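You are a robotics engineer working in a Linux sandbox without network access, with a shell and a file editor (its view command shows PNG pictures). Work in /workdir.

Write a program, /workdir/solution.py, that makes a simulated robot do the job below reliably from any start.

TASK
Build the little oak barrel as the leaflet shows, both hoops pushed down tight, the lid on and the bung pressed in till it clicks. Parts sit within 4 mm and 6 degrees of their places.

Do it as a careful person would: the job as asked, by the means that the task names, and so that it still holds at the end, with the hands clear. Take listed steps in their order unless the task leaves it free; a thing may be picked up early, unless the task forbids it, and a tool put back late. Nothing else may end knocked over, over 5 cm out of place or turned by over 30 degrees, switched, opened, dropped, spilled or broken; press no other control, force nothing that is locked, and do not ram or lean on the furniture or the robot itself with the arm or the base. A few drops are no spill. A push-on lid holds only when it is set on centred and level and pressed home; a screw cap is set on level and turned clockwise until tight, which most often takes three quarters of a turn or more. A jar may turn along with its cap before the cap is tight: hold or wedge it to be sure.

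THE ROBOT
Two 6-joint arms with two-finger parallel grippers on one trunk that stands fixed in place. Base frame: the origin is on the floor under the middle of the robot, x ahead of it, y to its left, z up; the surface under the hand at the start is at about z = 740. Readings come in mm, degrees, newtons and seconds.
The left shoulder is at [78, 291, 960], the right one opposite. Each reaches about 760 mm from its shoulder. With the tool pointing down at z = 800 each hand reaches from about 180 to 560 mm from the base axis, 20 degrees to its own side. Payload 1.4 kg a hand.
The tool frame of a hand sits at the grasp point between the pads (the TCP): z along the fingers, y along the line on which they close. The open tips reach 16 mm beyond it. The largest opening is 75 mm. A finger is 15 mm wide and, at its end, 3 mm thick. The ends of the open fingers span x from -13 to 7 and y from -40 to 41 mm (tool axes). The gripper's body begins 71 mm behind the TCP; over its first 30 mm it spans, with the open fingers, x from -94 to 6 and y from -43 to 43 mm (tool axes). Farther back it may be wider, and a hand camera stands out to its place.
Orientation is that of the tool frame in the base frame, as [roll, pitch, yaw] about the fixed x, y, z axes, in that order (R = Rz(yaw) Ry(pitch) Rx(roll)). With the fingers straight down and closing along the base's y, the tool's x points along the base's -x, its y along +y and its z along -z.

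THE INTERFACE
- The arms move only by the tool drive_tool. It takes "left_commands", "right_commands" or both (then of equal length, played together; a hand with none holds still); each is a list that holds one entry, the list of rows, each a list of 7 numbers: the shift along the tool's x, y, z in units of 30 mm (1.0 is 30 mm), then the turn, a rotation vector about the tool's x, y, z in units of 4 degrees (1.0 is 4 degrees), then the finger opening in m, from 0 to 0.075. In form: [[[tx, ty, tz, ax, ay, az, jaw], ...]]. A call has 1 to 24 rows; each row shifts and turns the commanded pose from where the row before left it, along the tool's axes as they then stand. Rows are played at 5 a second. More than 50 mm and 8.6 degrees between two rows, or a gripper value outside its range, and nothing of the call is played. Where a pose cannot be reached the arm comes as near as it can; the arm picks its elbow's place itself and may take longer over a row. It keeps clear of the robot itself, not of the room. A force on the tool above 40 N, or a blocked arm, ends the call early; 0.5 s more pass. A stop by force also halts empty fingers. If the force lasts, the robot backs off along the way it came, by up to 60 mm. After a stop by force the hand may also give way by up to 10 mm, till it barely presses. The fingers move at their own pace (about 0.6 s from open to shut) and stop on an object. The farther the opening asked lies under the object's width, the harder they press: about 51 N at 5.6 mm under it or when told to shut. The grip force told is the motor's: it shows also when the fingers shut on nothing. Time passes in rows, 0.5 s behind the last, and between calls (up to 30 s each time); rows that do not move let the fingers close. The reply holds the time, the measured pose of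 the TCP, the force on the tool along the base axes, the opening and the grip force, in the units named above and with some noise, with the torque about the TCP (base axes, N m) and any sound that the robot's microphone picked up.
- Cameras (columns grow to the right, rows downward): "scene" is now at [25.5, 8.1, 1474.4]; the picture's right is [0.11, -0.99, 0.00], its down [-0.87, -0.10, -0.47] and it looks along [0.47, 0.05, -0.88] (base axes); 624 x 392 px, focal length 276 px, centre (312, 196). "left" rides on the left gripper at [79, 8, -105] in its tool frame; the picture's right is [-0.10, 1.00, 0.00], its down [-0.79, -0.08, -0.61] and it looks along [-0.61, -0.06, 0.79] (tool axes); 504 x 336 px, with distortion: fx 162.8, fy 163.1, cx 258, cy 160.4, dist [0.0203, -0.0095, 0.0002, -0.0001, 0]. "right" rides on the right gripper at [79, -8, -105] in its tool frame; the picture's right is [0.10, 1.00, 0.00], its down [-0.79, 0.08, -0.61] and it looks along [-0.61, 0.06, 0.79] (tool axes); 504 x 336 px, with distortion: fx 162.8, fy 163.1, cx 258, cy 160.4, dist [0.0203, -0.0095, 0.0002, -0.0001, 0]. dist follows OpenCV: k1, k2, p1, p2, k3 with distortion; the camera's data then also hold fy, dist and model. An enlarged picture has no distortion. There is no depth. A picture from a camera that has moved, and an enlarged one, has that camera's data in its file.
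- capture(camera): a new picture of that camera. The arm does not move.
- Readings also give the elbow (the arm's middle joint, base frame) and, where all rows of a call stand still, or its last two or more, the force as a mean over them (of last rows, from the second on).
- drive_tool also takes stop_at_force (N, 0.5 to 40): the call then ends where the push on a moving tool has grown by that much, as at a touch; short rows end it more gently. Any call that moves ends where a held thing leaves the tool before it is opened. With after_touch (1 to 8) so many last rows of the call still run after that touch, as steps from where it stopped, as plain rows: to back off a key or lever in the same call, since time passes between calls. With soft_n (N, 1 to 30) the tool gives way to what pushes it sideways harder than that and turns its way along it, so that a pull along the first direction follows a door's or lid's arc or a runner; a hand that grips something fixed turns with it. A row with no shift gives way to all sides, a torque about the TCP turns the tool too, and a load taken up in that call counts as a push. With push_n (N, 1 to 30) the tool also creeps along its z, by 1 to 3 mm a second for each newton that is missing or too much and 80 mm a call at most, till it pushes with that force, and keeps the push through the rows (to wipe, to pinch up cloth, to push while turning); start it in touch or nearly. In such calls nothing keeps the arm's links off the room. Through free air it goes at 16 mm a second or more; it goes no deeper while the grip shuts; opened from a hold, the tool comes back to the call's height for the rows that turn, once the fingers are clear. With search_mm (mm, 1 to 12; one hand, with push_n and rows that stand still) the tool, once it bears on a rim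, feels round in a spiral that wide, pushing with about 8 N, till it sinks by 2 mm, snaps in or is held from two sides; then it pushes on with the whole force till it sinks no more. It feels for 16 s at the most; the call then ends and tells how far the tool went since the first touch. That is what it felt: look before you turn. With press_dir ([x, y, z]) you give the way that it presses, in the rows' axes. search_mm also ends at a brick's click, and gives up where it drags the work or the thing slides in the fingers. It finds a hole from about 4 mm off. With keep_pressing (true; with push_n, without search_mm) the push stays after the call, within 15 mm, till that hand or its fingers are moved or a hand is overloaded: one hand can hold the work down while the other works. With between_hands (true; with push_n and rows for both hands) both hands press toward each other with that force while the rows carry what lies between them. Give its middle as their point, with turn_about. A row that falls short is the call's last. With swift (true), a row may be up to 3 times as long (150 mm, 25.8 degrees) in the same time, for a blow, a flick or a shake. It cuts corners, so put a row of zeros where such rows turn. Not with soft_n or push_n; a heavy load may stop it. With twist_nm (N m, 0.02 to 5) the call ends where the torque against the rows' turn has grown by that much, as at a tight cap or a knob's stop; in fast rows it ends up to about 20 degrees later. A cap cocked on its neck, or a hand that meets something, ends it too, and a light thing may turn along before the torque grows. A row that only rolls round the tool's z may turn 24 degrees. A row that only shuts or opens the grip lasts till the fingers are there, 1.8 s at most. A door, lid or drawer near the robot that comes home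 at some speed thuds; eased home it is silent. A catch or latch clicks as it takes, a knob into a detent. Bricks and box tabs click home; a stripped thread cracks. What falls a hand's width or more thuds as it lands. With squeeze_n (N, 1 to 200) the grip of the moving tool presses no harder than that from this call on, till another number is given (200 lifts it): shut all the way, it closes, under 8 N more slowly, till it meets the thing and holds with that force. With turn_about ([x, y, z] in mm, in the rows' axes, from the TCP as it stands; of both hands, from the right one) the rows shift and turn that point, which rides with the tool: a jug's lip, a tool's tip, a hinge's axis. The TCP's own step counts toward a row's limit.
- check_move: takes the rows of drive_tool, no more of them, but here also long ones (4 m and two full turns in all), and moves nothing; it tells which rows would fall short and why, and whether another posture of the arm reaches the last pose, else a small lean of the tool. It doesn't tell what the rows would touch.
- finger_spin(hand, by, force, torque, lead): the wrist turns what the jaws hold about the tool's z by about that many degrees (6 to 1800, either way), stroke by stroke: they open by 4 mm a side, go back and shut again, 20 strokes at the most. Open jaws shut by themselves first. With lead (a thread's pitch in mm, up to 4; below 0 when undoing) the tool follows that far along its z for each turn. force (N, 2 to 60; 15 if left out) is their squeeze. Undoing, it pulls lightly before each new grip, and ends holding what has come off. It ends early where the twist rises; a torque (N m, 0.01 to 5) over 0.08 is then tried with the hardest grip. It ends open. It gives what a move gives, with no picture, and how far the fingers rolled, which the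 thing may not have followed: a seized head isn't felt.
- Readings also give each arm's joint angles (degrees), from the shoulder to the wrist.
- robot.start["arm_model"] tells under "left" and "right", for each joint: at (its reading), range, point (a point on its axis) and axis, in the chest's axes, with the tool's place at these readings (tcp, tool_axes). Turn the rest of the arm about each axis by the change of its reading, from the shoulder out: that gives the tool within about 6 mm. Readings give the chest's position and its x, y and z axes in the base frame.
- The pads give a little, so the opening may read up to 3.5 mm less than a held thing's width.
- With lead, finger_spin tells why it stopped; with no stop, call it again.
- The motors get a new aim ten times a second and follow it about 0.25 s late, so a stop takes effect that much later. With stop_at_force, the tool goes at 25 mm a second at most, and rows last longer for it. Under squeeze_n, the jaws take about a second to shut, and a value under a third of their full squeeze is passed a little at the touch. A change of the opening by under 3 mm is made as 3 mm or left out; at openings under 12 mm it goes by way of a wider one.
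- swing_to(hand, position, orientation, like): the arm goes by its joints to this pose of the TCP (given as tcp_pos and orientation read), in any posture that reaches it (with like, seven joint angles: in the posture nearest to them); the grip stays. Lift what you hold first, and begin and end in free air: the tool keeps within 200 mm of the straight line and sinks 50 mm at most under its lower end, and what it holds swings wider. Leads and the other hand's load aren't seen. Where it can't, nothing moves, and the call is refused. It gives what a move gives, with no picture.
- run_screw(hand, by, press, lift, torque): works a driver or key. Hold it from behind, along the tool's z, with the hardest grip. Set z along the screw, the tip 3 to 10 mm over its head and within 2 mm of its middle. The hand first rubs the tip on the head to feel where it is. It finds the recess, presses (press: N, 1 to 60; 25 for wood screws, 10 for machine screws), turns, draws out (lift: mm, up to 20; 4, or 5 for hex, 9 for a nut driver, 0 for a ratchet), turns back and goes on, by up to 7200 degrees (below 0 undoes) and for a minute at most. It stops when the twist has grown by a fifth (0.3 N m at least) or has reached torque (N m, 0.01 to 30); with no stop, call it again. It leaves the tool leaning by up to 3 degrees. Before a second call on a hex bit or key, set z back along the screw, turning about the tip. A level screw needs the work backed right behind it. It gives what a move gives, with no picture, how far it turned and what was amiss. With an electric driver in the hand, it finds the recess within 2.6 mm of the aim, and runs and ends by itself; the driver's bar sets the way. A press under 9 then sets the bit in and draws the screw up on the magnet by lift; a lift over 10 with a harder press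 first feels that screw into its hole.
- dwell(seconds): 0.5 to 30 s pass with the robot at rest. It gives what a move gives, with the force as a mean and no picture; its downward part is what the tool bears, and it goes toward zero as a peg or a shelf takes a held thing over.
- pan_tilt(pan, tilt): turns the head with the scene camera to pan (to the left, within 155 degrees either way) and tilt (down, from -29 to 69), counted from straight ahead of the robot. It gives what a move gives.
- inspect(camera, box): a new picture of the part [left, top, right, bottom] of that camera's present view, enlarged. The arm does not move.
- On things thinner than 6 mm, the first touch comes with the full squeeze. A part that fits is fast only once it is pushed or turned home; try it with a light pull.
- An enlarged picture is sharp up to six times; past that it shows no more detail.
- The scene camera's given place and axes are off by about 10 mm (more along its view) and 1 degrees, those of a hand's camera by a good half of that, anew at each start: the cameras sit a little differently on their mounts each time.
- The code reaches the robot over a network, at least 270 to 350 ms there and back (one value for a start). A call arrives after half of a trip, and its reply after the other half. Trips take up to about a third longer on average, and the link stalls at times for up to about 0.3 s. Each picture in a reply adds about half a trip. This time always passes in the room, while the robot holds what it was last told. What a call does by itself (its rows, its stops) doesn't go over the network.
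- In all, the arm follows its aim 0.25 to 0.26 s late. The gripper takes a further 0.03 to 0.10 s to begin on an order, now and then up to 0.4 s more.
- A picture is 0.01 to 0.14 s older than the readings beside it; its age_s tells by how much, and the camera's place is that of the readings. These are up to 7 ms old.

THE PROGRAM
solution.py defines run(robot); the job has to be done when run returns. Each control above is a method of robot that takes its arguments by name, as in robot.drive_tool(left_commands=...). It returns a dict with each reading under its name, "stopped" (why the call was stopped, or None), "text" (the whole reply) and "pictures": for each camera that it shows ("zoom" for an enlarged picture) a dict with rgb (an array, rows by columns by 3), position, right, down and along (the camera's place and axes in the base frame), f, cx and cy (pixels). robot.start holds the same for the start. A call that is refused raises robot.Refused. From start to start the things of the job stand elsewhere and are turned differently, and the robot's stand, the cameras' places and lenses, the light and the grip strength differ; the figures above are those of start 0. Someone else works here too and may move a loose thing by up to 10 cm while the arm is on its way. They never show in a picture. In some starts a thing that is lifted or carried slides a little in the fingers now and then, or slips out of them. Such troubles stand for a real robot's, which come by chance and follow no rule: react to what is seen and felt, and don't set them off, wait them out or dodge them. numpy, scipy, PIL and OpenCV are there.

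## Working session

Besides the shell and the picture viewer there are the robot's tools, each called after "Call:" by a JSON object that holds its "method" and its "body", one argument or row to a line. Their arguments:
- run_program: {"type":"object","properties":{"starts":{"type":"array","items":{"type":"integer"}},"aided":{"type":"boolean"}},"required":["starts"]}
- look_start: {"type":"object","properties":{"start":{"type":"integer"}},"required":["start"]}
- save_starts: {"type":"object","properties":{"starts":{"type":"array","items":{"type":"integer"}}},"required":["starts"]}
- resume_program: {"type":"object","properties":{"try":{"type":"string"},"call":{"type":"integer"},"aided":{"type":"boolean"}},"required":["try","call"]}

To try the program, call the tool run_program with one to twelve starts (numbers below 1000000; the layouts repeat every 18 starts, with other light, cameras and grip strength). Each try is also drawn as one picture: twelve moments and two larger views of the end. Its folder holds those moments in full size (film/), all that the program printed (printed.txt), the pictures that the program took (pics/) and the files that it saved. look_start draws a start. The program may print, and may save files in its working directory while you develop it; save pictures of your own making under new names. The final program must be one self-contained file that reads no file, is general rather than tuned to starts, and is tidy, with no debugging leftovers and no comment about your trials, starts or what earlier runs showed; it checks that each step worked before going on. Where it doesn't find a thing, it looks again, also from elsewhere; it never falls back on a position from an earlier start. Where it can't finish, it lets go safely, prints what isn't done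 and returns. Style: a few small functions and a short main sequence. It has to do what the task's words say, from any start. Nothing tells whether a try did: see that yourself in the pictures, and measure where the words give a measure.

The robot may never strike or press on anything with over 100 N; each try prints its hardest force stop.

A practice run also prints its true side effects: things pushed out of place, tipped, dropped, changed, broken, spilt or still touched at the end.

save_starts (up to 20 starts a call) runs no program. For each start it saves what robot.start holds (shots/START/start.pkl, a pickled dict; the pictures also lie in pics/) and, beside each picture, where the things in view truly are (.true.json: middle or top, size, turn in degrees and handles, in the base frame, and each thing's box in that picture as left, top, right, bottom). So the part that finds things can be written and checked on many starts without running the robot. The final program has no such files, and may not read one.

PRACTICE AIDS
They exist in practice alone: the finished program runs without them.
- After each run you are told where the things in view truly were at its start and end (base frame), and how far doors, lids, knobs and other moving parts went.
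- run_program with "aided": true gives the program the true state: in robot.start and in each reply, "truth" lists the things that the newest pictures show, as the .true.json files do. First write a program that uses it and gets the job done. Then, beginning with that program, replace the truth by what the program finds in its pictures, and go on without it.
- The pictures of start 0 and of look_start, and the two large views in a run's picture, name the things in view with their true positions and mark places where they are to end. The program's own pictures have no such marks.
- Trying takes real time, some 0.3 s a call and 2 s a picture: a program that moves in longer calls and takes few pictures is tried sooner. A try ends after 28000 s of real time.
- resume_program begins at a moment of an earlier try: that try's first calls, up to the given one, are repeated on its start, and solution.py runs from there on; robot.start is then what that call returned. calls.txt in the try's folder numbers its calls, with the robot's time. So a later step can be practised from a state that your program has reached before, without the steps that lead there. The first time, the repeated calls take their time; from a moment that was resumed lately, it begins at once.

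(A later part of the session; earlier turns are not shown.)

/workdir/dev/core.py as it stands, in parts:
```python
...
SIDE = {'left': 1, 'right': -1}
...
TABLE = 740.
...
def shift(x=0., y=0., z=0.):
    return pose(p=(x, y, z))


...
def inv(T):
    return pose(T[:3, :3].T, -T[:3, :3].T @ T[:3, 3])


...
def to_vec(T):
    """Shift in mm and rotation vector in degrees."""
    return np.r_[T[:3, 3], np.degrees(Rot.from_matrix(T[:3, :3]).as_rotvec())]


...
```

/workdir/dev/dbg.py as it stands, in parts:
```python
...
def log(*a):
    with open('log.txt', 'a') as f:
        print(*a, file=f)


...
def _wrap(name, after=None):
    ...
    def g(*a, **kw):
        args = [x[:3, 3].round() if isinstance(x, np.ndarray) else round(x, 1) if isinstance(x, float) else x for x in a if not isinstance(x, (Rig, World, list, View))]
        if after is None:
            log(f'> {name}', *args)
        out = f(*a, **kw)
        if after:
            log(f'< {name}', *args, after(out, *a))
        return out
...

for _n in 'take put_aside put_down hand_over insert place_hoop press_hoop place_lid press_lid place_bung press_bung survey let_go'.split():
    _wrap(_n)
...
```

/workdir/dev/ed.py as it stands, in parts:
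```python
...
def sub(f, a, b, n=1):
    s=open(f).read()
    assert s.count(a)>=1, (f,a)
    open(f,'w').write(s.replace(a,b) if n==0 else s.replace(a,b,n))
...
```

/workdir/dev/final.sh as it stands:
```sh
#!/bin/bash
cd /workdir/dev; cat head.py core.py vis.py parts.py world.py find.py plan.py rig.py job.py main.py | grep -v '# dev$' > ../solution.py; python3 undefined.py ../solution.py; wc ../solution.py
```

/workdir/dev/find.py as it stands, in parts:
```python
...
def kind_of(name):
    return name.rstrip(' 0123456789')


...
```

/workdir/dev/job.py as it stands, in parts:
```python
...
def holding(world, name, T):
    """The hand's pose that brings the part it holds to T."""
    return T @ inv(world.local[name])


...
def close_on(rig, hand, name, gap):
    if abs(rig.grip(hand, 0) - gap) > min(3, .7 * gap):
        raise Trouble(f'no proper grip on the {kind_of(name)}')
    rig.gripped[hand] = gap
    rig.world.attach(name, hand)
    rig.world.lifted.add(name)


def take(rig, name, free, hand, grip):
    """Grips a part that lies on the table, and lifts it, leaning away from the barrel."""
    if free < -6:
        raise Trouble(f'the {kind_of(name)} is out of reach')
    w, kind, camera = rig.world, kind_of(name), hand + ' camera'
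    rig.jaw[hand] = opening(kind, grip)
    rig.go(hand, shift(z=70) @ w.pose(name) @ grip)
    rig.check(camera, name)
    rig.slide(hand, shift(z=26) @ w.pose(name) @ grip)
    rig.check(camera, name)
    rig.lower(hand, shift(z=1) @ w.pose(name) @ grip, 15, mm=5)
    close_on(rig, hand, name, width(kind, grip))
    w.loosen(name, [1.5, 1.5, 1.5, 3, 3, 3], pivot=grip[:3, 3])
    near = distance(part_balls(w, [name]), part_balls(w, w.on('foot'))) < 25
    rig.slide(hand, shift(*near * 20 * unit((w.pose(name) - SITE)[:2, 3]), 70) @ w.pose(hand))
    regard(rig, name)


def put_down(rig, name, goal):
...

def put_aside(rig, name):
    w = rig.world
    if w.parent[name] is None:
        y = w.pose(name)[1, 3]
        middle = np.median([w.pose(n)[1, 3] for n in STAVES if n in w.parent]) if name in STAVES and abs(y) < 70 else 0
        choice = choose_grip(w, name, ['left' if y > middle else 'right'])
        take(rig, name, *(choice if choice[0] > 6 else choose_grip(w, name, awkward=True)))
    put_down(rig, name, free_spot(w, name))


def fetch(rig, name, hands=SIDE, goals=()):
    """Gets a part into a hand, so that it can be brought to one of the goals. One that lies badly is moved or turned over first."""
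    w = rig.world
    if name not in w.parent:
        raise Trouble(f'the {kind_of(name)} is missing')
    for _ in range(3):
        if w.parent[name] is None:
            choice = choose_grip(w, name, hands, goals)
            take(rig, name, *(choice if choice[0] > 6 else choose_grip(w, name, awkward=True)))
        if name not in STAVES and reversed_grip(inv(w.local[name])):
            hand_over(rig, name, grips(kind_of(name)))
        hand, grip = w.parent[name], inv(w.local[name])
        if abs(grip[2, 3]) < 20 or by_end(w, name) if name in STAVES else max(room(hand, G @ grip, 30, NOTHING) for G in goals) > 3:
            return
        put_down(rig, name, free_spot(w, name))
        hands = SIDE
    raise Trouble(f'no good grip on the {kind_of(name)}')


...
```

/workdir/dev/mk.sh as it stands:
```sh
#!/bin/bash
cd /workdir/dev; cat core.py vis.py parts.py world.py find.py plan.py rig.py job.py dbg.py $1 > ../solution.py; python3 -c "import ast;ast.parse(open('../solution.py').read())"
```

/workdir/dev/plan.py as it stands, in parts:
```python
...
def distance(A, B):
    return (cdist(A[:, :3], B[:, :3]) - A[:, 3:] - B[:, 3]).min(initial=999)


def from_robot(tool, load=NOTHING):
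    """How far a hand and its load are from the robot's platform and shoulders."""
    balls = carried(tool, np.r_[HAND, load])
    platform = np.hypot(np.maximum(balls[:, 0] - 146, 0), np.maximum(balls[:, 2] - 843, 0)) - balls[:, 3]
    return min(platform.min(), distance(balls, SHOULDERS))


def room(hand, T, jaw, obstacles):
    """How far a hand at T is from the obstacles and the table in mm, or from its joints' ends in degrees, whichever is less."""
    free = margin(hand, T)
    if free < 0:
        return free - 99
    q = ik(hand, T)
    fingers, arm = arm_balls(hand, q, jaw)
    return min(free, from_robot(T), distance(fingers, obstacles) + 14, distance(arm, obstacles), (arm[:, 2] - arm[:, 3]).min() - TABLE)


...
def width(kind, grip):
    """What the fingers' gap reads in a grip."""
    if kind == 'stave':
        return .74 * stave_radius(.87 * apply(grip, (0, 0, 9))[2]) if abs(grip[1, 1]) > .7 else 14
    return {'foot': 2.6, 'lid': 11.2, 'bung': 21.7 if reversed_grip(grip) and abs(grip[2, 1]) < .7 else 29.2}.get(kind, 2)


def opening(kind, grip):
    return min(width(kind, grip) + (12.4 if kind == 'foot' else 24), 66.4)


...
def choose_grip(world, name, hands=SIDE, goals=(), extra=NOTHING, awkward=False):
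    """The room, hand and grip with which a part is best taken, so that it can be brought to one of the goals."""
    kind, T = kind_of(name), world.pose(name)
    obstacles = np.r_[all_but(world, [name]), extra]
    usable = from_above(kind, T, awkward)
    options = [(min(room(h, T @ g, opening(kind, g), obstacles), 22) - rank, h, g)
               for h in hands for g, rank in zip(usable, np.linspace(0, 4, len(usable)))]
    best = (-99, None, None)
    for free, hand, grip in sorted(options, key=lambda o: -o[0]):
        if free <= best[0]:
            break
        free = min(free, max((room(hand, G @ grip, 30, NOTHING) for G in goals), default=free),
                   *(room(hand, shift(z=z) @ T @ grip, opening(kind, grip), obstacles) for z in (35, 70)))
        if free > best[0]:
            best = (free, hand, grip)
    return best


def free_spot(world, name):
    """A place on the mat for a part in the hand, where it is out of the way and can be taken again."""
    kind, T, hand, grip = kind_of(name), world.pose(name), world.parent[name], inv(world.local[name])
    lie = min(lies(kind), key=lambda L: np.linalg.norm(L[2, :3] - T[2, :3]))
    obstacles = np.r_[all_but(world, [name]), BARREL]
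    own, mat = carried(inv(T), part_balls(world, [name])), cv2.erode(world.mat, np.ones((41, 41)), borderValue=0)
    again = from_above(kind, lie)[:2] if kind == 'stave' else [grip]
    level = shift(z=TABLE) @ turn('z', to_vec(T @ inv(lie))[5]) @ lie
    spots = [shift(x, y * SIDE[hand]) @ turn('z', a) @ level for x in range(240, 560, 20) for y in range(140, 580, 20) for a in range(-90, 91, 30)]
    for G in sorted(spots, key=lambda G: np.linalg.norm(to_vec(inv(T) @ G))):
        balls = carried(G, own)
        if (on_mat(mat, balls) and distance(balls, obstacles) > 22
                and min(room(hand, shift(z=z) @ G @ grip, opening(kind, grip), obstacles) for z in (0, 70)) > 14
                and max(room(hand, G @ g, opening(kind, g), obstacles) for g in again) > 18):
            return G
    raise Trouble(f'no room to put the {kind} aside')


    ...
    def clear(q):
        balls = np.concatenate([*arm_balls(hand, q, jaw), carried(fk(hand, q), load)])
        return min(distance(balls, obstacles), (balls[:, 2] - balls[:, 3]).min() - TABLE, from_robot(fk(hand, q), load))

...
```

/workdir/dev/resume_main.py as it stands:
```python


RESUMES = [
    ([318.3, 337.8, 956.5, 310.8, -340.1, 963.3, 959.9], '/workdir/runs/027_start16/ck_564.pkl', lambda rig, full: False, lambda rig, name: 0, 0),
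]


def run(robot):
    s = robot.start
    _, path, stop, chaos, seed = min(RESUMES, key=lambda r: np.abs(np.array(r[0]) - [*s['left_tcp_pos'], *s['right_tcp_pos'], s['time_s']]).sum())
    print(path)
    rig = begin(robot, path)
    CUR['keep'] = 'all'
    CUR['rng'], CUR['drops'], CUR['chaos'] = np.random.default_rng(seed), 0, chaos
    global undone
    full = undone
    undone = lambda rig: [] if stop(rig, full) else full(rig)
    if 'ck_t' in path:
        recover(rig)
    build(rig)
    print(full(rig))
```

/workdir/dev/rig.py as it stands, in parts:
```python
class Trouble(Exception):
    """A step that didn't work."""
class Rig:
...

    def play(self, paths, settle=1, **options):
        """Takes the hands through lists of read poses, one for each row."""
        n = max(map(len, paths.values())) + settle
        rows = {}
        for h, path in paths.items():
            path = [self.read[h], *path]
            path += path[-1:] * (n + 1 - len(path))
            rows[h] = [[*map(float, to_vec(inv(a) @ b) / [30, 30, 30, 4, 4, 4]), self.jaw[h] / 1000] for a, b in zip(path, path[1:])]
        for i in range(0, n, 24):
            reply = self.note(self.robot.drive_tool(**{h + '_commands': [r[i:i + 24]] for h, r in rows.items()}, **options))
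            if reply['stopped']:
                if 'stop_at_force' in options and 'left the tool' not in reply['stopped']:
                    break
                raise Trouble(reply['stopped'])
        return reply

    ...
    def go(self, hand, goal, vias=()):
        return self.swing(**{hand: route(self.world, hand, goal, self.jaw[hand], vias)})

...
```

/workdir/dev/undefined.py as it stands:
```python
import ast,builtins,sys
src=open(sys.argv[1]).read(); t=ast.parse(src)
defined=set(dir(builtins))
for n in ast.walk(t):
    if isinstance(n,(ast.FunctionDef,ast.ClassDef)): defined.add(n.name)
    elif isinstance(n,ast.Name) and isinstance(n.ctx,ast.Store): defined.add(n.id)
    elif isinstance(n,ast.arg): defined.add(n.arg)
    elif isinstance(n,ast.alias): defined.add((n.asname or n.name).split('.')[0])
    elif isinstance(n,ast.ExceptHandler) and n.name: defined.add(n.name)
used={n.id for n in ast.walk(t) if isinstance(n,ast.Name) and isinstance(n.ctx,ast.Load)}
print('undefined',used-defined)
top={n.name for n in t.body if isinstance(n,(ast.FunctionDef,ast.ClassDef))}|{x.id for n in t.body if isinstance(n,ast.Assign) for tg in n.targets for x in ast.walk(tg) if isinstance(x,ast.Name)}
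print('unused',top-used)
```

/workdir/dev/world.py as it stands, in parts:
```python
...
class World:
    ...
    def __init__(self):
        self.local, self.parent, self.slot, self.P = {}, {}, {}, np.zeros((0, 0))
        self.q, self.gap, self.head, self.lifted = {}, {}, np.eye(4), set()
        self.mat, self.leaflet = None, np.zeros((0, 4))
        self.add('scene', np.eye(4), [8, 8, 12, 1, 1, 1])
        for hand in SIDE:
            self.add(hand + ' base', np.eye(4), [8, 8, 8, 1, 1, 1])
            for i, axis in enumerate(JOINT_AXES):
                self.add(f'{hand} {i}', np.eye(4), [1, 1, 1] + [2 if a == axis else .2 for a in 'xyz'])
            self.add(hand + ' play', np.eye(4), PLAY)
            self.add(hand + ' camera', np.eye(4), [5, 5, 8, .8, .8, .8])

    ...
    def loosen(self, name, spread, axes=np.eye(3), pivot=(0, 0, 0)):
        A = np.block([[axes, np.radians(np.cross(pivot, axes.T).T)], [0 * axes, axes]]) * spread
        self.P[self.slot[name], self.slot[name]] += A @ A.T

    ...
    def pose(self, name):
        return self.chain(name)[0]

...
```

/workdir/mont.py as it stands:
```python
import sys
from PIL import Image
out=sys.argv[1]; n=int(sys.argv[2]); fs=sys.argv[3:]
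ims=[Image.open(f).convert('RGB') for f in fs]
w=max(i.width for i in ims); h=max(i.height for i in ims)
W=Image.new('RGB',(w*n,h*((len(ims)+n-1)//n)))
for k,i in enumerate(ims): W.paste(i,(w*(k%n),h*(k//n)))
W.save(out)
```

```bash
cd /workdir/runs; sed -n 64,90p 038_start1005/log.txt | cut -c1-170; echo ...; sed -n 262,296p 038_start1005/log.txt | cut -c1-170; echo; sed -n 225,266p 038_start1028/log.txt | cut -c1-170;  sed -n 404,412p 038_start1028/log.txt | cut -c1-170
```

```text
   !! [73] CHAOS drop of stave 3 row 1/11 at [335.9, 81.2, 953.5]
TROUBLE [73] CHAOS the held thing left the tool
    [74] right [340.   83.8 949.1] short  F [0.1, -0.8, 0.1] gap 0.0
    [75] right [340.3  83.6 948.3] short  F [0.4, 1.8, -0.1] gap 16.0
> survey
  [84] scene: s1 100, s5 99, s6 80, bung 95
  [84] scene: small 82, s2 100, s4 99, s7 77
  [84] scene: foot 82, lid 98, large 83, s0 100
< find scene stave 3 0.65 None [212.1 174.5 751.2] x [-0.  0.  1.] z [-0.7 -0.7  0. ]
== staves [85] t=152.5
> take stave 3 18.0 left [10. -0. -1.]
  [87] left camera: s7 76, s3 77, left 97
  [89] left camera: s7 77, s3 79, left 89
    [90] left [213.8 173.1 761. ] short [ 0.9 -2.  -0.1] F [-1.9, 0.9, 1.0] gap 66.4
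    [91] left [213.8 173.4 761.1] short  F [-1.4, -0.2, 5.4] gap 47.4
  [93] left camera: foot 66, large 93, s4 78, s7 72, s3 75/4
    slid [ -1.7  -1.8   1.8   0.7 -13.    0.3]
> hand_over stave 3
  [96] left camera: foot 73, lid 78, large 84, s0 84, s1 77, s5 92, s6 82, bung 77, s3 74
    slid [  0.3  -0.    0.8   0.4 -10.2  -0.2]
  [98] right camera: s4 91, s7 71, s3 76
  [100] right camera: s4 78/4, s7 80/3, s3 69/4
    [102] right [266.8  89.6 958. ] short  F [-4.5, -10.4, 3.2] gap 0.0
TROUBLE [102] no proper grip on the stave
    [103] left [284.  156.9 941.3] short  F [5.2, 12.5, -4.0] gap 47.5
    [104] right [266.9  85.9 952.1] short  F [-7.6, -13.5, 1.4] gap 14.9
  [109] left camera: foot 74, large 94, small 77, s2 88, s4 73, s7 0, s3 4
...
  [335] left camera: lid 98, s1 100, s6 71, bung 95
> insert stave 6 225
  [338] left camera: foot 56, lid 94, s0 70, s1 90, s2 85, s6 76, s7 97
  [340] left camera: foot 56, lid 87, large 70, s0 71, s1 76, s2 93, s6 71, s7 95
  [342] left camera: foot 60, lid 83, large 79, s0 67, s2 97, s6 71, s7 87
    [343] left [305.4 -47.1 899.8] short [0.5 0.7 2.2] F [-0.4, 0.2, 0.2] gap 14.2
    [344] left [304.7 -47.9 891.1] short [-0.4 -1.1  1.1] F [0.5, 0.6, 3.4] gap 14.2
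    [345] left [304.9 -48.1 890.8] short  F [-0.2, 0.1, 0.2] gap 28.2
  [347] left camera: foot 71, lid 96, large 89, s0 43, s6 89, s7 85, left 92
< insert stave 6 225 [ 1.1  0.8 -0.3  0.  -0.  -0.4]
== staves [348] t=629.0
> take stave 3 21.2 left [9. 0. 1.]
  [350] left camera: s3 80, left 100
  [352] left camera: s3 67, left 99
    [353] left [274.5 368.5 760.4] short [-1.7 -1.4 -0. ] F [0.1, -0.8, 2.7] gap 66.5
    [354] left [274.1 369.1 761.7] short  F [0.5, 0.4, 11.1] gap 64.0
TROUBLE [354] no proper grip on the stave
    [355] left [273.4 368.6 762.2] short  F [-0.2, -0.5, 0.2] gap 74.5
> survey
< follow_barrel 0.91 [330.3  -0.8 738.7  -0.   -0.3  22.1]
  [364] scene: s5 99, bung 88
  [364] scene: small 86, s3 7
  [364] scene: foot 64, lid 98, large 83, s0 95, s1 96, s2 98, s6 97, s7 96
< find scene stave 3 0.60 None [278.1 379.4 751.2] x [-0.  0.  1.] z [-1.  0. -0.]
< find scene stave 4 0.55 NOT FOUND
  [367] left camera: foot 78, large 75, small 80, s0 95, s2 99, s5 96, s6 80, s7 68, bung 88, left 86
< find left camera stave 4 0.55 NOT FOUND
  [370] right camera: foot 53, lid 95, large 65, s0 100, s1 62, s2 85, s6 89, s3 46, right 90
< find right camera stave 4 0.61 None [355.7 347.7 751.2] x [-0. -0.  1.] z [-0.1  1.   0. ]
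== staves [371] t=676.0
> take stave 4 15.6 left [ 9.  0. -1.]
  [373] left camera: small 90, s3 47, s4 0, left 100
< find left camera stave 4 0.55 NOT FOUND
TROUBLE [374] the stave is not where it was
> survey

   !! [283] CHAOS drop of stave 5 row 12/17 at [342.3, 157.3, 941.8]
TROUBLE [283] CHAOS the held thing left the tool
    [284] left [333.1 161.7 945.5] short  F [-0.2, 0.4, 1.3] gap 0.0
    [285] left [333.2 161.8 945.5] short  F [-0.1, 0.5, 1.0] gap 15.9
> survey
< follow_barrel 0.87 [330.7   0.  739.    0.1  -0.1  22.2]
  [294] scene: lid 98, s7 100, bung 92
  [294] scene: small 88
  [294] scene: foot 57, large 73, s0 96, s1 95, s2 93, s3 95, s4 81, s6 94
< find scene stave 5 0.79 None [309.3 146.2 751. ] x [-0. -0. -1.] z [ 0.5  0.8 -0. ]
== staves [295] t=535.5
> take stave 5 21.8 left [-6.  0. 69.]
  [297] left camera: foot 39, s5 72, left 93
  [299] left camera: s5 67, left 99
    [300] left [347.1 205.5 757.5] short [0.6 0.5 1.8] F [-1.1, -2.2, 8.3] gap 66.6
    [301] left [342.8 208.2 757.1] short  F [-3.6, 0.5, 8.3] gap 42.0
  [303] left camera: foot 84, s5 58/6
    slid [ 4.1 -2.1 -7.7  3.   2.9 -1.2]
> put_down stave 5 [300. 180. 751.]
  [305] left camera: foot 100, s5 66
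   !! [307] stopped in row 4 (left hand): touch
    [307] left [331.6 237.5 758.4] short [-0.2  0.8  8. ] F [1.8, -1.9, 0.6] gap 42.0
   !! [308] stopped in row 3 (left hand): touch
    [308] left [331.1 237.3 758.5] short [-0.6  0.5  8.1] F [1.8, -1.1, -1.7] gap 42.0
TROUBLE [308] something is in the way of the left hand
    [309] left [332.  236.4 758.4] short  F [0.2, 0.5, 2.1] gap 42.0
  [313] left camera: large 99, s5 72
    slid [ 0.6 -0.  -0.5 -0.   1.9  0. ]
> survey
< follow_barrel 0.89 [330.6   0.1 738.9   0.2  -0.1  22.2]
  [319] scene: lid 97, s7 100, bung 92
  [319] scene: small 89
  [319] scene: foot 59, large 76, s0 98, s1 95, s2 96, s3 95, s4 85, s6 93
== staves [320] t=577.6
> put_down stave 5 [380. 340. 751.]
  [322] left camera: s5 66
   !! [324] stopped in row 3 (left hand): touch
    [324] left [316.9 335.8 759. ] short [1.  0.6 9.4] F [-0.3, -0.2, -0.5] gap 42.0
   !! [325] stopped in row 3 (left hand): touch
    [325] left [317.  335.5 758.9] short [1.1 0.2 9.3] F [-0.4, -0.1, 1.8] gap 42.0
TROUBLE [325] something is in the way of the left hand
    [326] left [317.  335.5 758.9] short  F [-0.9, -0.1, 1.9] gap 42.0
  [499] right camera: foot 32/3, large 61, small 54, s0 100, s2 79, s4 100, s7 50, s6 100, s5 85, left 18, right 89
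    [501] left [286.8  60.4 909.1] short [-2.9  1.9  8.5] F [-0.4, 7.3, 22.6] gap 30.0
    [501] right [371.1 -60.3 909.2] short [ 0.1 -2.8  8.6] F [4.8, -1.9, 18.2] gap 30.3
  [503] left camera: foot 51, large 87, small 71, s0 96, s1 100, s2 61, s3 95, s4 95, s7 57, s6 85, s5 57, left 98, right 57
  [504] right camera: foot 6, large 68, small 45, s0 100, s1 32, s2 82, s3 95, s4 92, s7 84, s6 100, s5 95, right 76
< press_rim small hoop 35 True [  0.2  -0.5 140.6   1.6   0.5   0. ]
   !! [505] left hand out of reach, approached as far as the arm can: row 5 (row 5: the arm would meet the other arm; short by 8.0 mm and 6.0 degrees)
  [507] left camera: foot 44, large 76, small 53, s0 92, s1 92, s2 95, s3 100, s4 100, s7 85, s6 69, s5 58, left 97, right 69
  [508] right camera: foot 0, large 71, small 48, s0 95, s1 89, s2 70, s3 100, s4 69, s7 91, s6 89, s5 71, left 43, right 95
```

```bash
cd /workdir/runs; for d in 034_* 038_*; do echo "$d: $(awk '/^> place_bung/{on=1} on&&/short \[/{l2=l1; l1=$0} /^< leave.*bung/{print l1; on=0}' $d/log.txt | tr -s ' ' | head -1) || $(awk '/^> press_lid/{on=1} on&&/short \[/{l1=$0} /^< leave.*lid/{if(on)print l1; on=0}' $d/log.txt | tr -s ' '| head -1) $(grep -c 'heard: snap' $d/log.txt) $(grep -c '> press_bung' $d/log.txt)"; done
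```

```text
034_start18:  [470] right [331.4 -2.7 932.4] short [-0.2 -1. 10.9] F [-1.9, -2.2, 25.3] gap 29.0 ||  [445] right [327.8 -0.8 940.6] short [ 1.6 -0.2 11.5] F [-5.0, -4.1, 23.4] gap 62.4 1 0
034_start19:  [492] right [325.6 -0.6 929. ] short [-0.4 -1.3 10. ] F [-1.3, -1.3, 25.6] gap 29.0 ||  [468] right [326.9 -2. 941.6] short [ 0.8 3.3 12. ] F [-2.0, -5.6, 23.5] gap 62.3 1 0
034_start20:  [444] right [330.7 -5.7 930. ] short [-0.1 -2.1 9.6] F [-1.5, -2.0, 25.9] gap 29.3 ||  [419] right [326.6 -1.3 941.3] short [ 1.1 1.1 12.1] F [-4.9, -2.7, 23.1] gap 62.3 1 0
034_start21:  [457] right [330.2 -5.5 931.6] short [-0. -1.8 11.3] F [-1.3, -3.0, 25.1] gap 28.9 ||  [433] right [326.5 -2.9 939. ] short [ 1.3 -0.7 10. ] F [-4.9, -2.5, 23.9] gap 62.3 1 0
034_start22:  [462] right [325.5 0.5 931.9] short [ 1.3 -2.4 11.1] F [-5.2, 0.5, 23.8] gap 29.2 ||  [438] right [327.2 -1.4 941.5] short [ 0.2 2.4 12.3] F [-4.1, -5.9, 24.4] gap 62.2 1 0
034_start23:  [468] right [327.4 0. 930.8] short [-0.6 -1.3 10.2] F [-1.7, -1.4, 26.2] gap 29.1 ||  [444] right [328.9 -0.7 941.2] short [ 1.1 3.2 11.7] F [-3.9, -4.6, 22.6] gap 62.3 1 0
034_start24:  [513] right [327.2 -3.8 930.5] short [-0.1 -0.1 9.2] F [-1.5, -2.4, 24.2] gap 29.1 ||  [488] right [324.4 -2.9 939.6] short [ 2.6 -0.1 10.7] F [-4.4, -4.0, 23.9] gap 62.3 1 0
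034_start25:  [469] left [323.9 3.6 931.1] short [-0.9 -0.4 8.2] F [-1.9, 2.5, 24.6] gap 29.2 ||  [445] right [324.7 -1.9 941.7] short [ 3.7 0.5 12. ] F [-4.3, -3.5, 23.5] gap 62.4 1 0
034_start26:  [484] right [328.1 -1.2 929.9] short [ 3. -2. 10.8] F [-5.6, 0.2, 24.6] gap 29.0 ||  [460] right [326.3 -3. 941.9] short [-0.6 2.1 12.7] F [-4.0, -5.6, 22.6] gap 62.3 1 0
034_start27:  [507] right [326.4 -3.3 931.1] short [-1. -1.2 10.9] F [-1.5, -0.2, 24.4] gap 29.2 ||  [483] right [325.5 -5.4 940.9] short [-1.3 2.4 12.2] F [-2.6, -5.5, 22.7] gap 62.3 1 0
034_start28:  [528] right [328. -5.9 930.3] short [ 0.2 -1.5 10.3] F [-2.3, -2.1, 24.5] gap 28.9 ||  [503] right [324.4 -1.4 940.9] short [ 2. 1.8 12. ] F [-3.7, -3.9, 23.0] gap 62.1 1 0
034_start29:  [489] right [328.1 -4.3 932.1] short [-1.2 -1.5 10.8] F [-1.0, -1.6, 24.0] gap 29.0 ||  [464] right [326. -3.5 941.5] short [ 1.9 -0.1 12.5] F [-5.4, -4.1, 23.1] gap 62.3 1 0
038_start1005:  [738] right [328.6 -3.7 932. ] short [-1.6 -0.6 10.8] F [-1.5, -2.0, 25.5] gap 29.0 ||  [714] right [325.8 -4.1 942.6] short [ 1.1 -1.5 12.6] F [-5.5, -3.3, 23.0] gap 62.3 1 0
038_start1012:  [526] right [326. -0.7 931.4] short [ 2.3 -1.1 10.8] F [-6.3, -0.6, 23.6] gap 29.1 ||  [502] right [327.8 -3.4 939.3] short [ 2.4 2.1 10.7] F [-3.9, -6.3, 24.6] gap 62.3 1 0
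038_start1019:  [595] right [329.3 -3.1 931.1] short [ 0.1 -0.3 9.9] F [-1.6, -2.3, 24.9] gap 29.0 ||  [570] right [325.1 -3.9 939.9] short [ 0.9 -1.4 10.8] F [-4.5, -3.1, 23.7] gap 62.2 1 0
038_start1024:  ||  0 0
038_start1025:  ||  [428] right [326.7 -3.1 940.1] short [ 2.7 0.4 11.1] F [-3.9, -2.5, 23.4] gap 62.5 0 0
038_start1028:  [682] right [335.9 6.5 938.3] short [ 8.3 14.3 17.9] F [-4.6, -5.2, 16.4] gap 29.1 ||  [561] left [325.9 1.7 941.1] short [ 1.4 0.3 11.6] F [-4.6, 3.3, 23.2] gap 62.1 1 3
038_start1029:  [485] right [328.9 -2.6 932.8] short [-0.3 -0.8 11. ] F [-2.3, -2.8, 24.6] gap 29.0 ||  [460] right [326.6 -1. 941.5] short [ 2.9 0.6 12.2] F [-4.0, -3.4, 22.5] gap 62.3 1 0
038_start1033:  [560] left [328.5 5.6 931. ] short [-0.8 1.3 10.7] F [-0.7, 2.1, 24.3] gap 29.5 ||  [536] left [326.6 2.4 941.8] short [ 3.6 0. 11.4] F [-4.4, 2.6, 24.0] gap 61.8 1 0
038_start1042:  ||  0 0
038_start1048:  [543] right [326.5 0.8 930.7] short [ 2.9 -1.2 10.3] F [-6.1, -0.5, 26.5] gap 29.0 ||  [519] right [327. 0.4 942.6] short [ 1.6 4.2 13.3] F [-1.3, -5.0, 18.2] gap 62.4 1 0
038_start1051:  ||  0 0
038_start1055:  ||  0 0
```

```bash
cd /workdir/runs/038_start1028; python3 /workdir/mont.py /tmp/m.png 3 o680.jpg o686.jpg o688.jpg o690.jpg o695.jpg o697.jpg o709.jpg o714.jpg o728.jpg; sed -n '682p;692p;711p;730p' calls.txt | cut -c1-600
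```

```text
682 1232.5 s drive_tool
692 1253.0 s drive_tool
711 1286.4 s drive_tool
730 1319.3 s drive_tool
```

View /tmp/m.png

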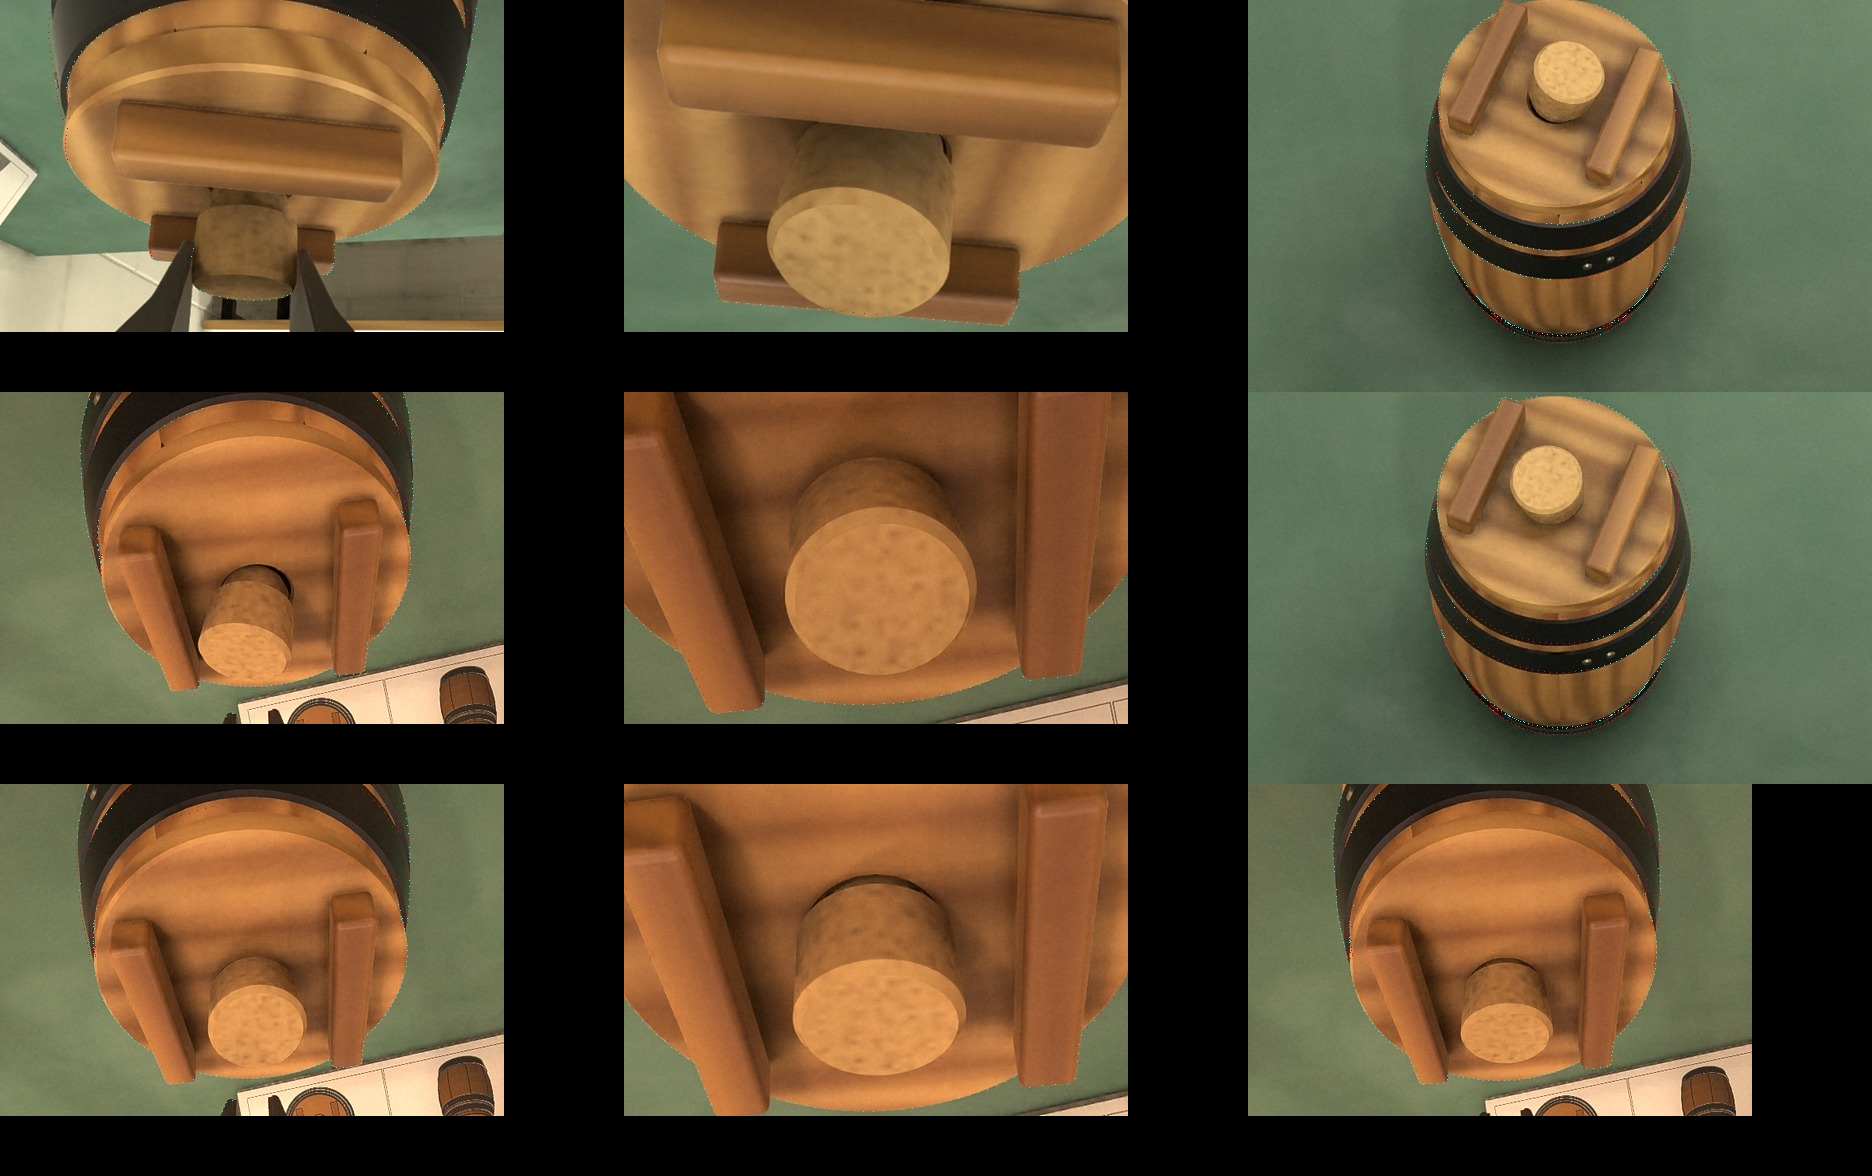

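```bash
cd /workdir/runs; for d in 02[5-9]_* 03[0-8]_*; do [ -f $d/log.txt ] && awk -v d=$d '/^> place_bung/{on=1} on&&/short \[/{l2=l1; l1=$0} /^< leave.*bung/{if(on)print d, l2; on=0}' $d/log.txt | tr -s ' ' ; done
```

```text
025_start0 [523] right [330.4 -2.6 942.2] short [-0.3 0.7 1.7] F [0.0, 0.2, 6.1] gap 29.2
025_start1 [496] right [327.6 -1.1 942.2] short [ 0.2 -0.5 2.8] F [0.5, -0.3, 2.9] gap 29.5
025_start11 [527] right [330.7 -4.5 943.9] short [-0.3 -0.2 2. ] F [-0.1, 1.2, 5.2] gap 29.0
025_start14 [519] right [327.2 0.3 942.7] short [-0. -0.1 2.5] F [0.2, 3.6, 7.1] gap 29.4
025_start15 [481] right [329.6 -4.2 941.5] short [ 0.8 -0.8 1.7] F [0.9, 1.1, 7.1] gap 29.1
025_start4 [499] right [324.5 1.3 942.1] short [-0.3 0.1 2. ] F [-0.6, 1.5, 5.6] gap 29.2
025_start6 [543] right [327.8 -1.6 943.6] short [-0.6 0.4 2.3] F [0.9, 0.7, 4.5] gap 29.2
025_start7 [598] left [328.5 0.6 942.8] short [0.1 0. 2.1] F [1.1, -2.0, 7.0] gap 29.2
033_start16 [610] right [331.9 -2.8 944.4] short [1.1 0.3 2.3] F [0.9, -1.9, 3.4] gap 28.8
034_start18 [469] right [332. -2.2 943.4] short [ 0.4 -0.4 2.3] F [0.1, 1.3, 5.7] gap 29.0
034_start19 [491] right [325.8 0.7 942.4] short [-0.2 0.1 3.9] F [1.1, 1.8, 6.7] gap 29.0
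034_start20 [443] right [330.8 -3.9 943.3] short [-0.1 0. 3.5] F [1.2, 1.1, 5.4] gap 29.3
034_start21 [456] right [329.6 -3.4 942.7] short [-0.7 0.4 2.6] F [0.0, -0.2, 3.5] gap 29.3
034_start22 [461] right [323.7 2.5 941.9] short [-0.5 -0.1 1.7] F [-0.1, 2.5, 6.5] gap 29.2
034_start23 [467] right [328.4 1.1 942. ] short [ 0.4 -0.2 1.9] F [0.8, 1.5, 6.9] gap 29.1
034_start24 [512] right [326.7 -3.9 942.9] short [-0.4 -0.2 1.7] F [0.6, 1.5, 5.4] gap 29.1
034_start25 [468] left [325.2 4.2 945.2] short [0.3 0.3 3.1] F [1.1, -1.5, 5.4] gap 29.2
034_start26 [483] right [325.5 0.6 941.1] short [ 0.4 -0.2 2.4] F [-0.9, 0.9, 5.2] gap 29.3
034_start27 [506] right [326.8 -1.5 941.8] short [-0.7 0.8 2. ] F [-1.3, 0.3, 5.4] gap 29.2
034_start28 [527] right [327.5 -4. 941.3] short [-0.5 0.6 1.6] F [1.8, 2.0, 6.3] gap 29.1
034_start29 [488] right [329.3 -3.1 944.4] short [ 0.1 -0.2 3.5] F [1.7, 0.0, 5.2] gap 29.0
038_start1005 [737] right [330.8 -3.8 943.1] short [ 0.7 -0.7 2.3] F [1.2, 1.6, 4.5] gap 29.1
038_start1012 [525] right [324.3 -1. 942.5] short [ 0.5 -1.2 2.5] F [-0.5, 0.1, 3.9] gap 29.1
038_start1019 [594] right [329. -2.4 942.8] short [-0.2 0.6 1.9] F [1.0, -0.8, 4.3] gap 29.0
038_start1028 [681] right [327.7 -7.4 944.4] short [0.5 1.1 3.6] F [0.4, -1.6, 5.6] gap 29.1
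038_start1029 [484] right [328.9 -2.5 943.3] short [-0.3 -0.7 1.8] F [2.2, 1.6, 4.8] gap 29.0
038_start1033 [559] left [329.1 4.3 941.8] short [-0.2 -0. 2.2] F [2.6, -2.3, 6.5] gap 29.5
038_start1048 [542] right [323.2 2.5 942. ] short [-0.5 0.6 2.1] F [0.3, 0.3, 5.3] gap 29.0
```

```bash
cd /workdir/runs; python3 - <<'E'
import glob,re,collections
c=collections.Counter(); seen=set()
for d in sorted(glob.glob('/workdir/runs/*_start*')):
    try: L=open(d+'/log.txt').read().split('\n')
    except: continue
    last=''
    for l in L:
        l=re.sub(r'\s+',' ',l).strip()
        if l.startswith('> '): last=l
        if 'left the tool' in l and l.startswith('!!') and 'CHAOS' not in l:
            k=' '.join(last.split()[1:3]); c[k]+=1
            print(d[14:],last[:30],l[:60])
print(c)
E
```

```text
024_start3 > hand_over stave 5 -1 !! [192] heard: thud / stopped in row 15 (left hand): the he
025_start0 > hand_over stave 5 -1 !! [217] heard: thud / stopped in row 12 (right hand): the h
025_start16 > take bung 21.9 right [ 0. 3. !! [505] stopped in row 6 (right hand): the held thing left 
025_start4 > hand_over stave 6 -1 !! [159] stopped in row 8 (right hand): the held thing left 
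025_start4 > take large hoop 21.9 left [4 !! [342] stopped in row 6 (left hand): the held thing left t
034_start19 > hand_over stave 2 !! [126] stopped in row 3 (left hand): the held thing left t
034_start24 > put_down foot [330. 0. 740.] !! [42] stopped in row 5 (left hand): the held thing left th
034_start24 > take large hoop 22.0 left [5 !! [343] stopped in row 6 (left hand): the held thing left t
034_start26 > hand_over stave 1 !! [225] stopped in row 9 (right hand): the held thing left 
034_start27 > take stave 2 21.0 left [9. 0 !! [140] stopped in row 5 (left hand): the held thing left t
034_start28 > hand_over stave 6 !! [224] heard: thud / stopped in row 15 (left hand): the he
038_start1019 > take stave 7 21.2 right [9.  !! [106] stopped in row 6 (right hand): the held thing left 
038_start1051 > take stave 0 21.2 right [9.  !! [24] stopped in row 6 (right hand): the held thing left t
038_start1051 > take stave 3 21.2 right [9.  !! [125] stopped in row 4 (right hand): the held thing left 
038_start1051 > take stave 6 19.6 right [ 9. !! [359] stopped in row 6 (right hand): the held thing left 
Counter({'hand_over stave': 6, 'take stave': 5, 'take large': 2, 'take bung': 1, 'put_down foot': 1})
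```

```bash
cd /workdir/dev; mkdir -p old/v038 && cp *.py old/v038/; cat ed.py; python3 - <<'E'
from ed import *
sub('plan.py', "    return min(free, from_robot(T), distance(fingers, obstacles) + 14, distance(arm, obstacles), (arm[:, 2] - arm[:, 3]).min() - TABLE)",
"""    tips = np.interp(distance(fingers, obstacles), [-5, 3, 100], [-5, 17, 114])
    return min(free, from_robot(T), tips, distance(arm, obstacles), (arm[:, 2] - arm[:, 3]).min() - TABLE)""")
sub('plan.py', '''    """How far a hand at T is from the obstacles and the table in mm, or from its joints' ends in degrees, whichever is less."""''',
'''    """How far a hand at T is from the obstacles and the table in mm, or from its joints' ends in degrees. Its fingers need less."""''')
sub('plan.py', """    options = [(min(room(h, T @ g, opening(kind, g), obstacles), 22) - rank, h, g)
""", """    failed = lambda h, G: sum(hand == h and np.linalg.norm(to_vec(inv(F) @ G)) < 12 for hand, F in world.tried)
    options = [(min(room(h, T @ g, opening(kind, g), obstacles), 22) - rank - 12 * failed(h, T @ g), h, g)
""")
sub('plan.py', '''def free_spot(world, name):
    """A place on the mat for a part in the hand, where it is out of the way and can be taken again."""''',
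'''def free_spots(world, name):
    """Places on the mat for a part in the hand, where it is out of the way and can be taken again."""''')
sub('plan.py', """            return G
    raise Trouble(f'no room to put the {kind} aside')
""", """            yield G
""")
sub('world.py', "        self.mat, self.leaflet = None, np.zeros((0, 4))", "        self.mat, self.leaflet, self.tried = None, np.zeros((0, 4)), []")
sub('rig.py', """    def play(self, paths, settle=1, **options):
        \"\"\"Takes the hands through lists of read poses, one for each row.\"\"\"
        n = max(map(len, paths.values())) + settle
        rows = {}
        for h, path in paths.items():
            path = [self.read[h], *path]
            path += path[-1:] * (n + 1 - len(path))
            rows[h] = [[*map(float, to_vec(inv(a) @ b) / [30, 30, 30, 4, 4, 4]), self.jaw[h] / 1000] for a, b in zip(path, path[1:])]
""", """    def rows(self, hand, path, count=0):
        \"\"\"The rows that take a hand through read poses, filled up to count with rows that stand still.\"\"\"
        path = [self.read[hand], *path]
        path += path[-1:] * (count + 1 - len(path))
        return [[*map(float, to_vec(inv(a) @ b) / [30, 30, 30, 4, 4, 4]), self.jaw[hand] / 1000] for a, b in zip(path, path[1:])]

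    def reaches(self, hand, goal):
        \"\"\"Whether a hand can come down on a goal without meeting the robot itself.\"\"\"
        rows = self.rows(hand, self.path(hand, [shift(z=70) @ goal, goal], mm=150, deg=30))
        return 'no clear posture' not in self.robot.check_move(**{hand + '_commands': [rows]})['text']

    def play(self, paths, settle=1, **options):
        \"\"\"Takes the hands through lists of read poses, one for each row.\"\"\"
        n = max(map(len, paths.values())) + settle
        rows = {h: self.rows(h, path, n) for h, path in paths.items()}
""")
sub('job.py', '''def take(rig, name, free, hand, grip):
    """Grips a part that lies on the table, and lifts it, leaning away from the barrel."""
    if free < -6:
        raise Trouble(f'the {kind_of(name)} is out of reach')
    w, kind, camera = rig.world, kind_of(name), hand + ' camera'
    rig.jaw[hand] = opening(kind, grip)
    rig.go(''', '''def next_grip(rig, name, hands, goals):
    """A hand and a grip for a part on the table. Grips that have been tried in vain come last."""
    w = rig.world
    for _ in range(30):
        choice = choose_grip(w, name, hands, goals)
        free, hand, grip = choice if choice[0] > 6 else choose_grip(w, name, awkward=True)
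        if free < -6:
            break
        w.tried.append((hand, w.pose(name) @ grip))
        rig.jaw[hand] = opening(kind_of(name), grip)
        if rig.reaches(hand, w.pose(name) @ grip):
            return hand, grip
    w.tried.clear()
    raise Trouble(f'the {kind_of(name)} is out of reach')


def take(rig, name, hands, goals=()):
    """Grips a part that lies on the table, and lifts it, leaning away from the barrel."""
    hand, grip = next_grip(rig, name, hands, goals)
    w, kind, camera = rig.world, kind_of(name), hand + ' camera'
    rig.go(''')
sub('job.py', """    close_on(rig, hand, name, width(kind, grip))
    w.loosen(name, [1.5,""", """    close_on(rig, hand, name, width(kind, grip))
    w.tried.clear()
    w.loosen(name, [1.5,""")
sub('job.py', """        choice = choose_grip(w, name, ['left' if y > middle else 'right'])
        take(rig, name, *(choice if choice[0] > 6 else choose_grip(w, name, awkward=True)))
    put_down(rig, name, free_spot(w, name))
""", """        take(rig, name, ['left' if y > middle else 'right'])
    for spot in free_spots(w, name):
        if rig.reaches(w.parent[name], holding(w, name, spot)):
            return put_down(rig, name, spot)
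    raise Trouble(f'no room to put the {kind_of(name)} aside')
""")
sub('job.py', """            choice = choose_grip(w, name, hands, goals)
            take(rig, name, *(choice if choice[0] > 6 else choose_grip(w, name, awkward=True)))
""", """            take(rig, name, hands, goals)
""")
sub('job.py', """        put_down(rig, name, free_spot(w, name))
        hands = SIDE""", """        put_aside(rig, name)
        hands = SIDE""")
E
grep -n "free_spot(" *.py; cat chaos.py full.py
```

```text
import re
def sub(f, a, b, n=1):
    s=open(f).read()
    assert s.count(a)>=1, (f,a)
    open(f,'w').write(s.replace(a,b) if n==0 else s.replace(a,b,n))
def cut(f, name, new):
    s=open(f).read()
    i=s.index(f'\ndef {name}(')+1
    m=re.search(r'\n\n\n(?=\S)', s[i:])
    j=i+m.start()+1 if m else len(s)
    if new.strip():
        open(f,'w').write(s[:i]+new.strip('\n')+'\n'+s[j:])
    else:
        open(f,'w').write(s[:i]+s[j+2:])
t6.py:21:                G=free_spot(w,name,r2[1],r2[2]); out.append(f'{name} {w.pose(name)[:2,3].round()} {r[0]:.0f}/{r2[0]:.0f} {r2[1][0]}->{G[:2,3].round()}'); w.put(name,G,[1]*6)

SEED, RATE = 2, 3 / 7500


def run(robot):
    rig = begin(robot)
    CUR['keep'] = 'all'
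    CUR['rng'] = np.random.default_rng(int(abs(sum(robot.start['left_tcp_pos'])) * 10) + SEED)
    CUR['chaos'] = lambda rig, name: RATE
    try:
        survey(rig)
        calibrate(rig)
        build(rig)
        for hand in SIDE:
            let_go(rig, hand)
        rest_hands(rig)
    except (Trouble, robot.Refused) as trouble:
        print(f'Stopped: {trouble}')
    print('Not done: ' + ', '.join(undone(rig)) if undone(rig) else 'The barrel is built.')

def run(robot):
    rig = begin(robot)
    CUR['keep'] = 'all'
    try:
        survey(rig)
        calibrate(rig)
        build(rig)
        for hand in SIDE:
            let_go(rig, hand)
        rest_hands(rig)
    except (Trouble, robot.Refused) as trouble:
        print(f'Stopped: {trouble}')
    print('Not done: ' + ', '.join(undone(rig)) if undone(rig) else 'The barrel is built.')
```

```bash
cd /workdir/dev; python3 - <<'E'
from ed import *
sub('dbg.py', "for _n in 'take put_aside", "_wrap('next_grip', lambda out, rig, n, h, g: f'{out[0]} {out[1][:3, 3]} z {out[1][:3, 2]} tried {len(rig.world.tried)}')\nfor _n in 'take put_aside")
sub('dbg.py', "if not isinstance(x, (Rig, World, list, View))]", "if not isinstance(x, (Rig, World, list, View, dict, tuple))]")
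E
grep -n "TROUBLE\|^==" ../runs/038_start1024/log.txt | head -20; grep -n "TROUBLE\|^==" ../runs/038_start1055/log.txt | head -30;  grep -n "TROUBLE" ../runs/038_start1042/log.txt | head
```

```text
24:== foot [17] t=34.3
46:TROUBLE [39] something is in the way of the left hand
51:== foot [49] t=89.2
61:TROUBLE [55] something is in the way of the left hand
66:== foot [65] t=118.5
76:TROUBLE [71] something is in the way of the left hand
81:== foot [81] t=147.6
91:TROUBLE [87] something is in the way of the left hand
96:== foot [97] t=176.8
106:TROUBLE [103] something is in the way of the left hand
111:== foot [113] t=205.9
121:TROUBLE [119] something is in the way of the left hand
24:== foot [17] t=32.3
60:== staves [65] t=114.4
67:TROUBLE [73] CHAOS the held thing left the tool
75:== staves [85] t=147.7
99:== staves [119] t=210.0
119:TROUBLE [150] CHAOS the held thing left the tool
135:== staves [169] t=301.6
160:TROUBLE [200] something is in the way of the right hand
170:== staves [212] t=377.7
181:== staves [224] t=398.9
205:== staves [257] t=454.4
229:== staves [290] t=511.2
253:== staves [323] t=566.9
277:== staves [356] t=623.0
286:TROUBLE [362] something is in the way of the left hand
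293:== staves [372] t=649.4
302:TROUBLE [378] something is in the way of the left hand
308:== staves [388] t=674.6
317:TROUBLE [394] something is in the way of the left hand
323:== staves [404] t=699.8
332:TROUBLE [410] something is in the way of the left hand
338:== staves [420] t=725.1
347:TROUBLE [426] something is in the way of the left hand
353:== staves [436] t=750.4
362:TROUBLE [442] something is in the way of the left hand
34:TROUBLE [27] CHAOS the held thing left the tool
48:TROUBLE [44] the stave is not where it was
167:TROUBLE [210] CHAOS the held thing left the tool
184:TROUBLE [228] something is in the way of the right hand
198:TROUBLE [244] something is in the way of the right hand
212:TROUBLE [260] something is in the way of the right hand
226:TROUBLE [276] something is in the way of the right hand
240:TROUBLE [292] something is in the way of the right hand
```

```bash
cd /workdir/dev; ./res.py "038_start1024;017;'foot' not in full(rig) and len(free_slots(rig.world)) < 8" "038_start1055;356;len(free_slots(rig.world)) < 1" "038_start1042;t210;len(free_slots(rig.world)) < 3"; sed -n 160,170p ../runs/038_start1042/log.txt | cut -c1-150
```

```text
undefined set()
unused {'calibrate', 'run'}
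built
  [201] left camera: lid 99, s0 89
    [203] left [323.7 -92.7 996.5] short  F [-1.6, 2.3, 0.9] gap 14.3
    [204] right [ 326.5 -147.3  957.4] short  F [-0.1, 0.5, 1.6] gap 70.6
  [206] right camera: foot 74, large 93, small 92, s0 94, s3 62, s7 77
  [207] left camera: lid 98, s0 65
> insert stave 0 270
   !! [210] CHAOS drop of stave 0 row 1/9 at [355.4, -111.1, 968.3]
TROUBLE [210] CHAOS the held thing left the tool
    [211] left [ 353.8 -105.9  961.7] short  F [-1.9, 1.5, -0.3] gap 0.0
    [212] left [ 353.2 -106.2  960.9] short  F [0.9, -0.7, 0.6] gap 16.0
> survey
```

Call:
{"method": "resume_program", "body": {
  "try": "038_start1024",
  "call": 17
}}

```text
start 1024: the program ran to its end; ended at 220 s after 113 calls; force stops 0; side effects: none; picture: runs/040_start1024/film.png
truly, at the start (base frame, mm): barrel foot middle [456.0, -64.0, 752.0], turned -99.0 degrees; oak stave middle [275.0, 69.0, 751.0], turned -118.0 degrees; oak stave middle [281.0, -121.0, 751.0], turned -174.0 degrees; oak stave middle [252.0, -234.0, 751.0], turned -172.0 degrees; oak stave middle [263.0, -309.0, 751.0], turned 155.0 degrees; oak stave middle [257.0, 191.0, 751.0], turned -159.0 degrees; oak stave middle [266.0, 302.0, 751.0], turned -151.0 degrees; oak stave middle [275.0, 373.0, 751.0], turned 122.0 degrees; oak stave middle [335.0, 510.0, 751.0], turned 160.0 degrees; large hoop middle [460.0, 216.0, 748.0], turned 161.0 degrees; small hoop middle [541.0, 484.0, 748.0], turned 24.0 degrees; barrel lid middle [454.0, -238.0, 755.0], turned 68.0 degrees; cork bung middle [296.0, -391.0, 755.0], turned -96.0 degrees; barrel leaflet middle [664.0, 4.0, 873.0], turned -93.0 degrees
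truly, at the end (base frame, mm): barrel foot middle [324.0, -4.0, 752.0], turned -113.0 degrees; oak stave middle [473.0, 334.0, 751.0], turned -88.0 degrees; oak stave middle [295.0, -143.0, 751.0], turned -111.0 degrees; oak stave middle [252.0, -234.0, 751.0], turned -172.0 degrees; oak stave middle [263.0, -309.0, 751.0], turned 155.0 degrees; oak stave middle [375.0, -25.0, 824.0], turned -22.0 degrees; oak stave middle [266.0, 302.0, 751.0], turned -151.0 degrees; oak stave middle [275.0, 373.0, 751.0], turned 122.0 degrees; oak stave middle [335.0, 510.0, 751.0], turned 160.0 degrees; large hoop middle [460.0, 216.0, 748.0], turned 161.0 degrees; small hoop middle [541.0, 484.0, 748.0], turned 24.0 degrees; barrel lid middle [454.0, -238.0, 755.0], turned 68.0 degrees; cork bung middle [296.0, -391.0, 755.0], turned -96.0 degrees; folded teal t-shirt middle [353.0, -681.0, 771.0], turned -89.0 degrees; folded teal t-shirt middle [344.0, -678.0, 750.0], turned -91.0 degrees
/workdir/runs/038_start1024/ck_017.pkl
Trying again: the stave is not where it was
['staves', 'large hoop', 'small hoop', 'lid', 'bung']
```

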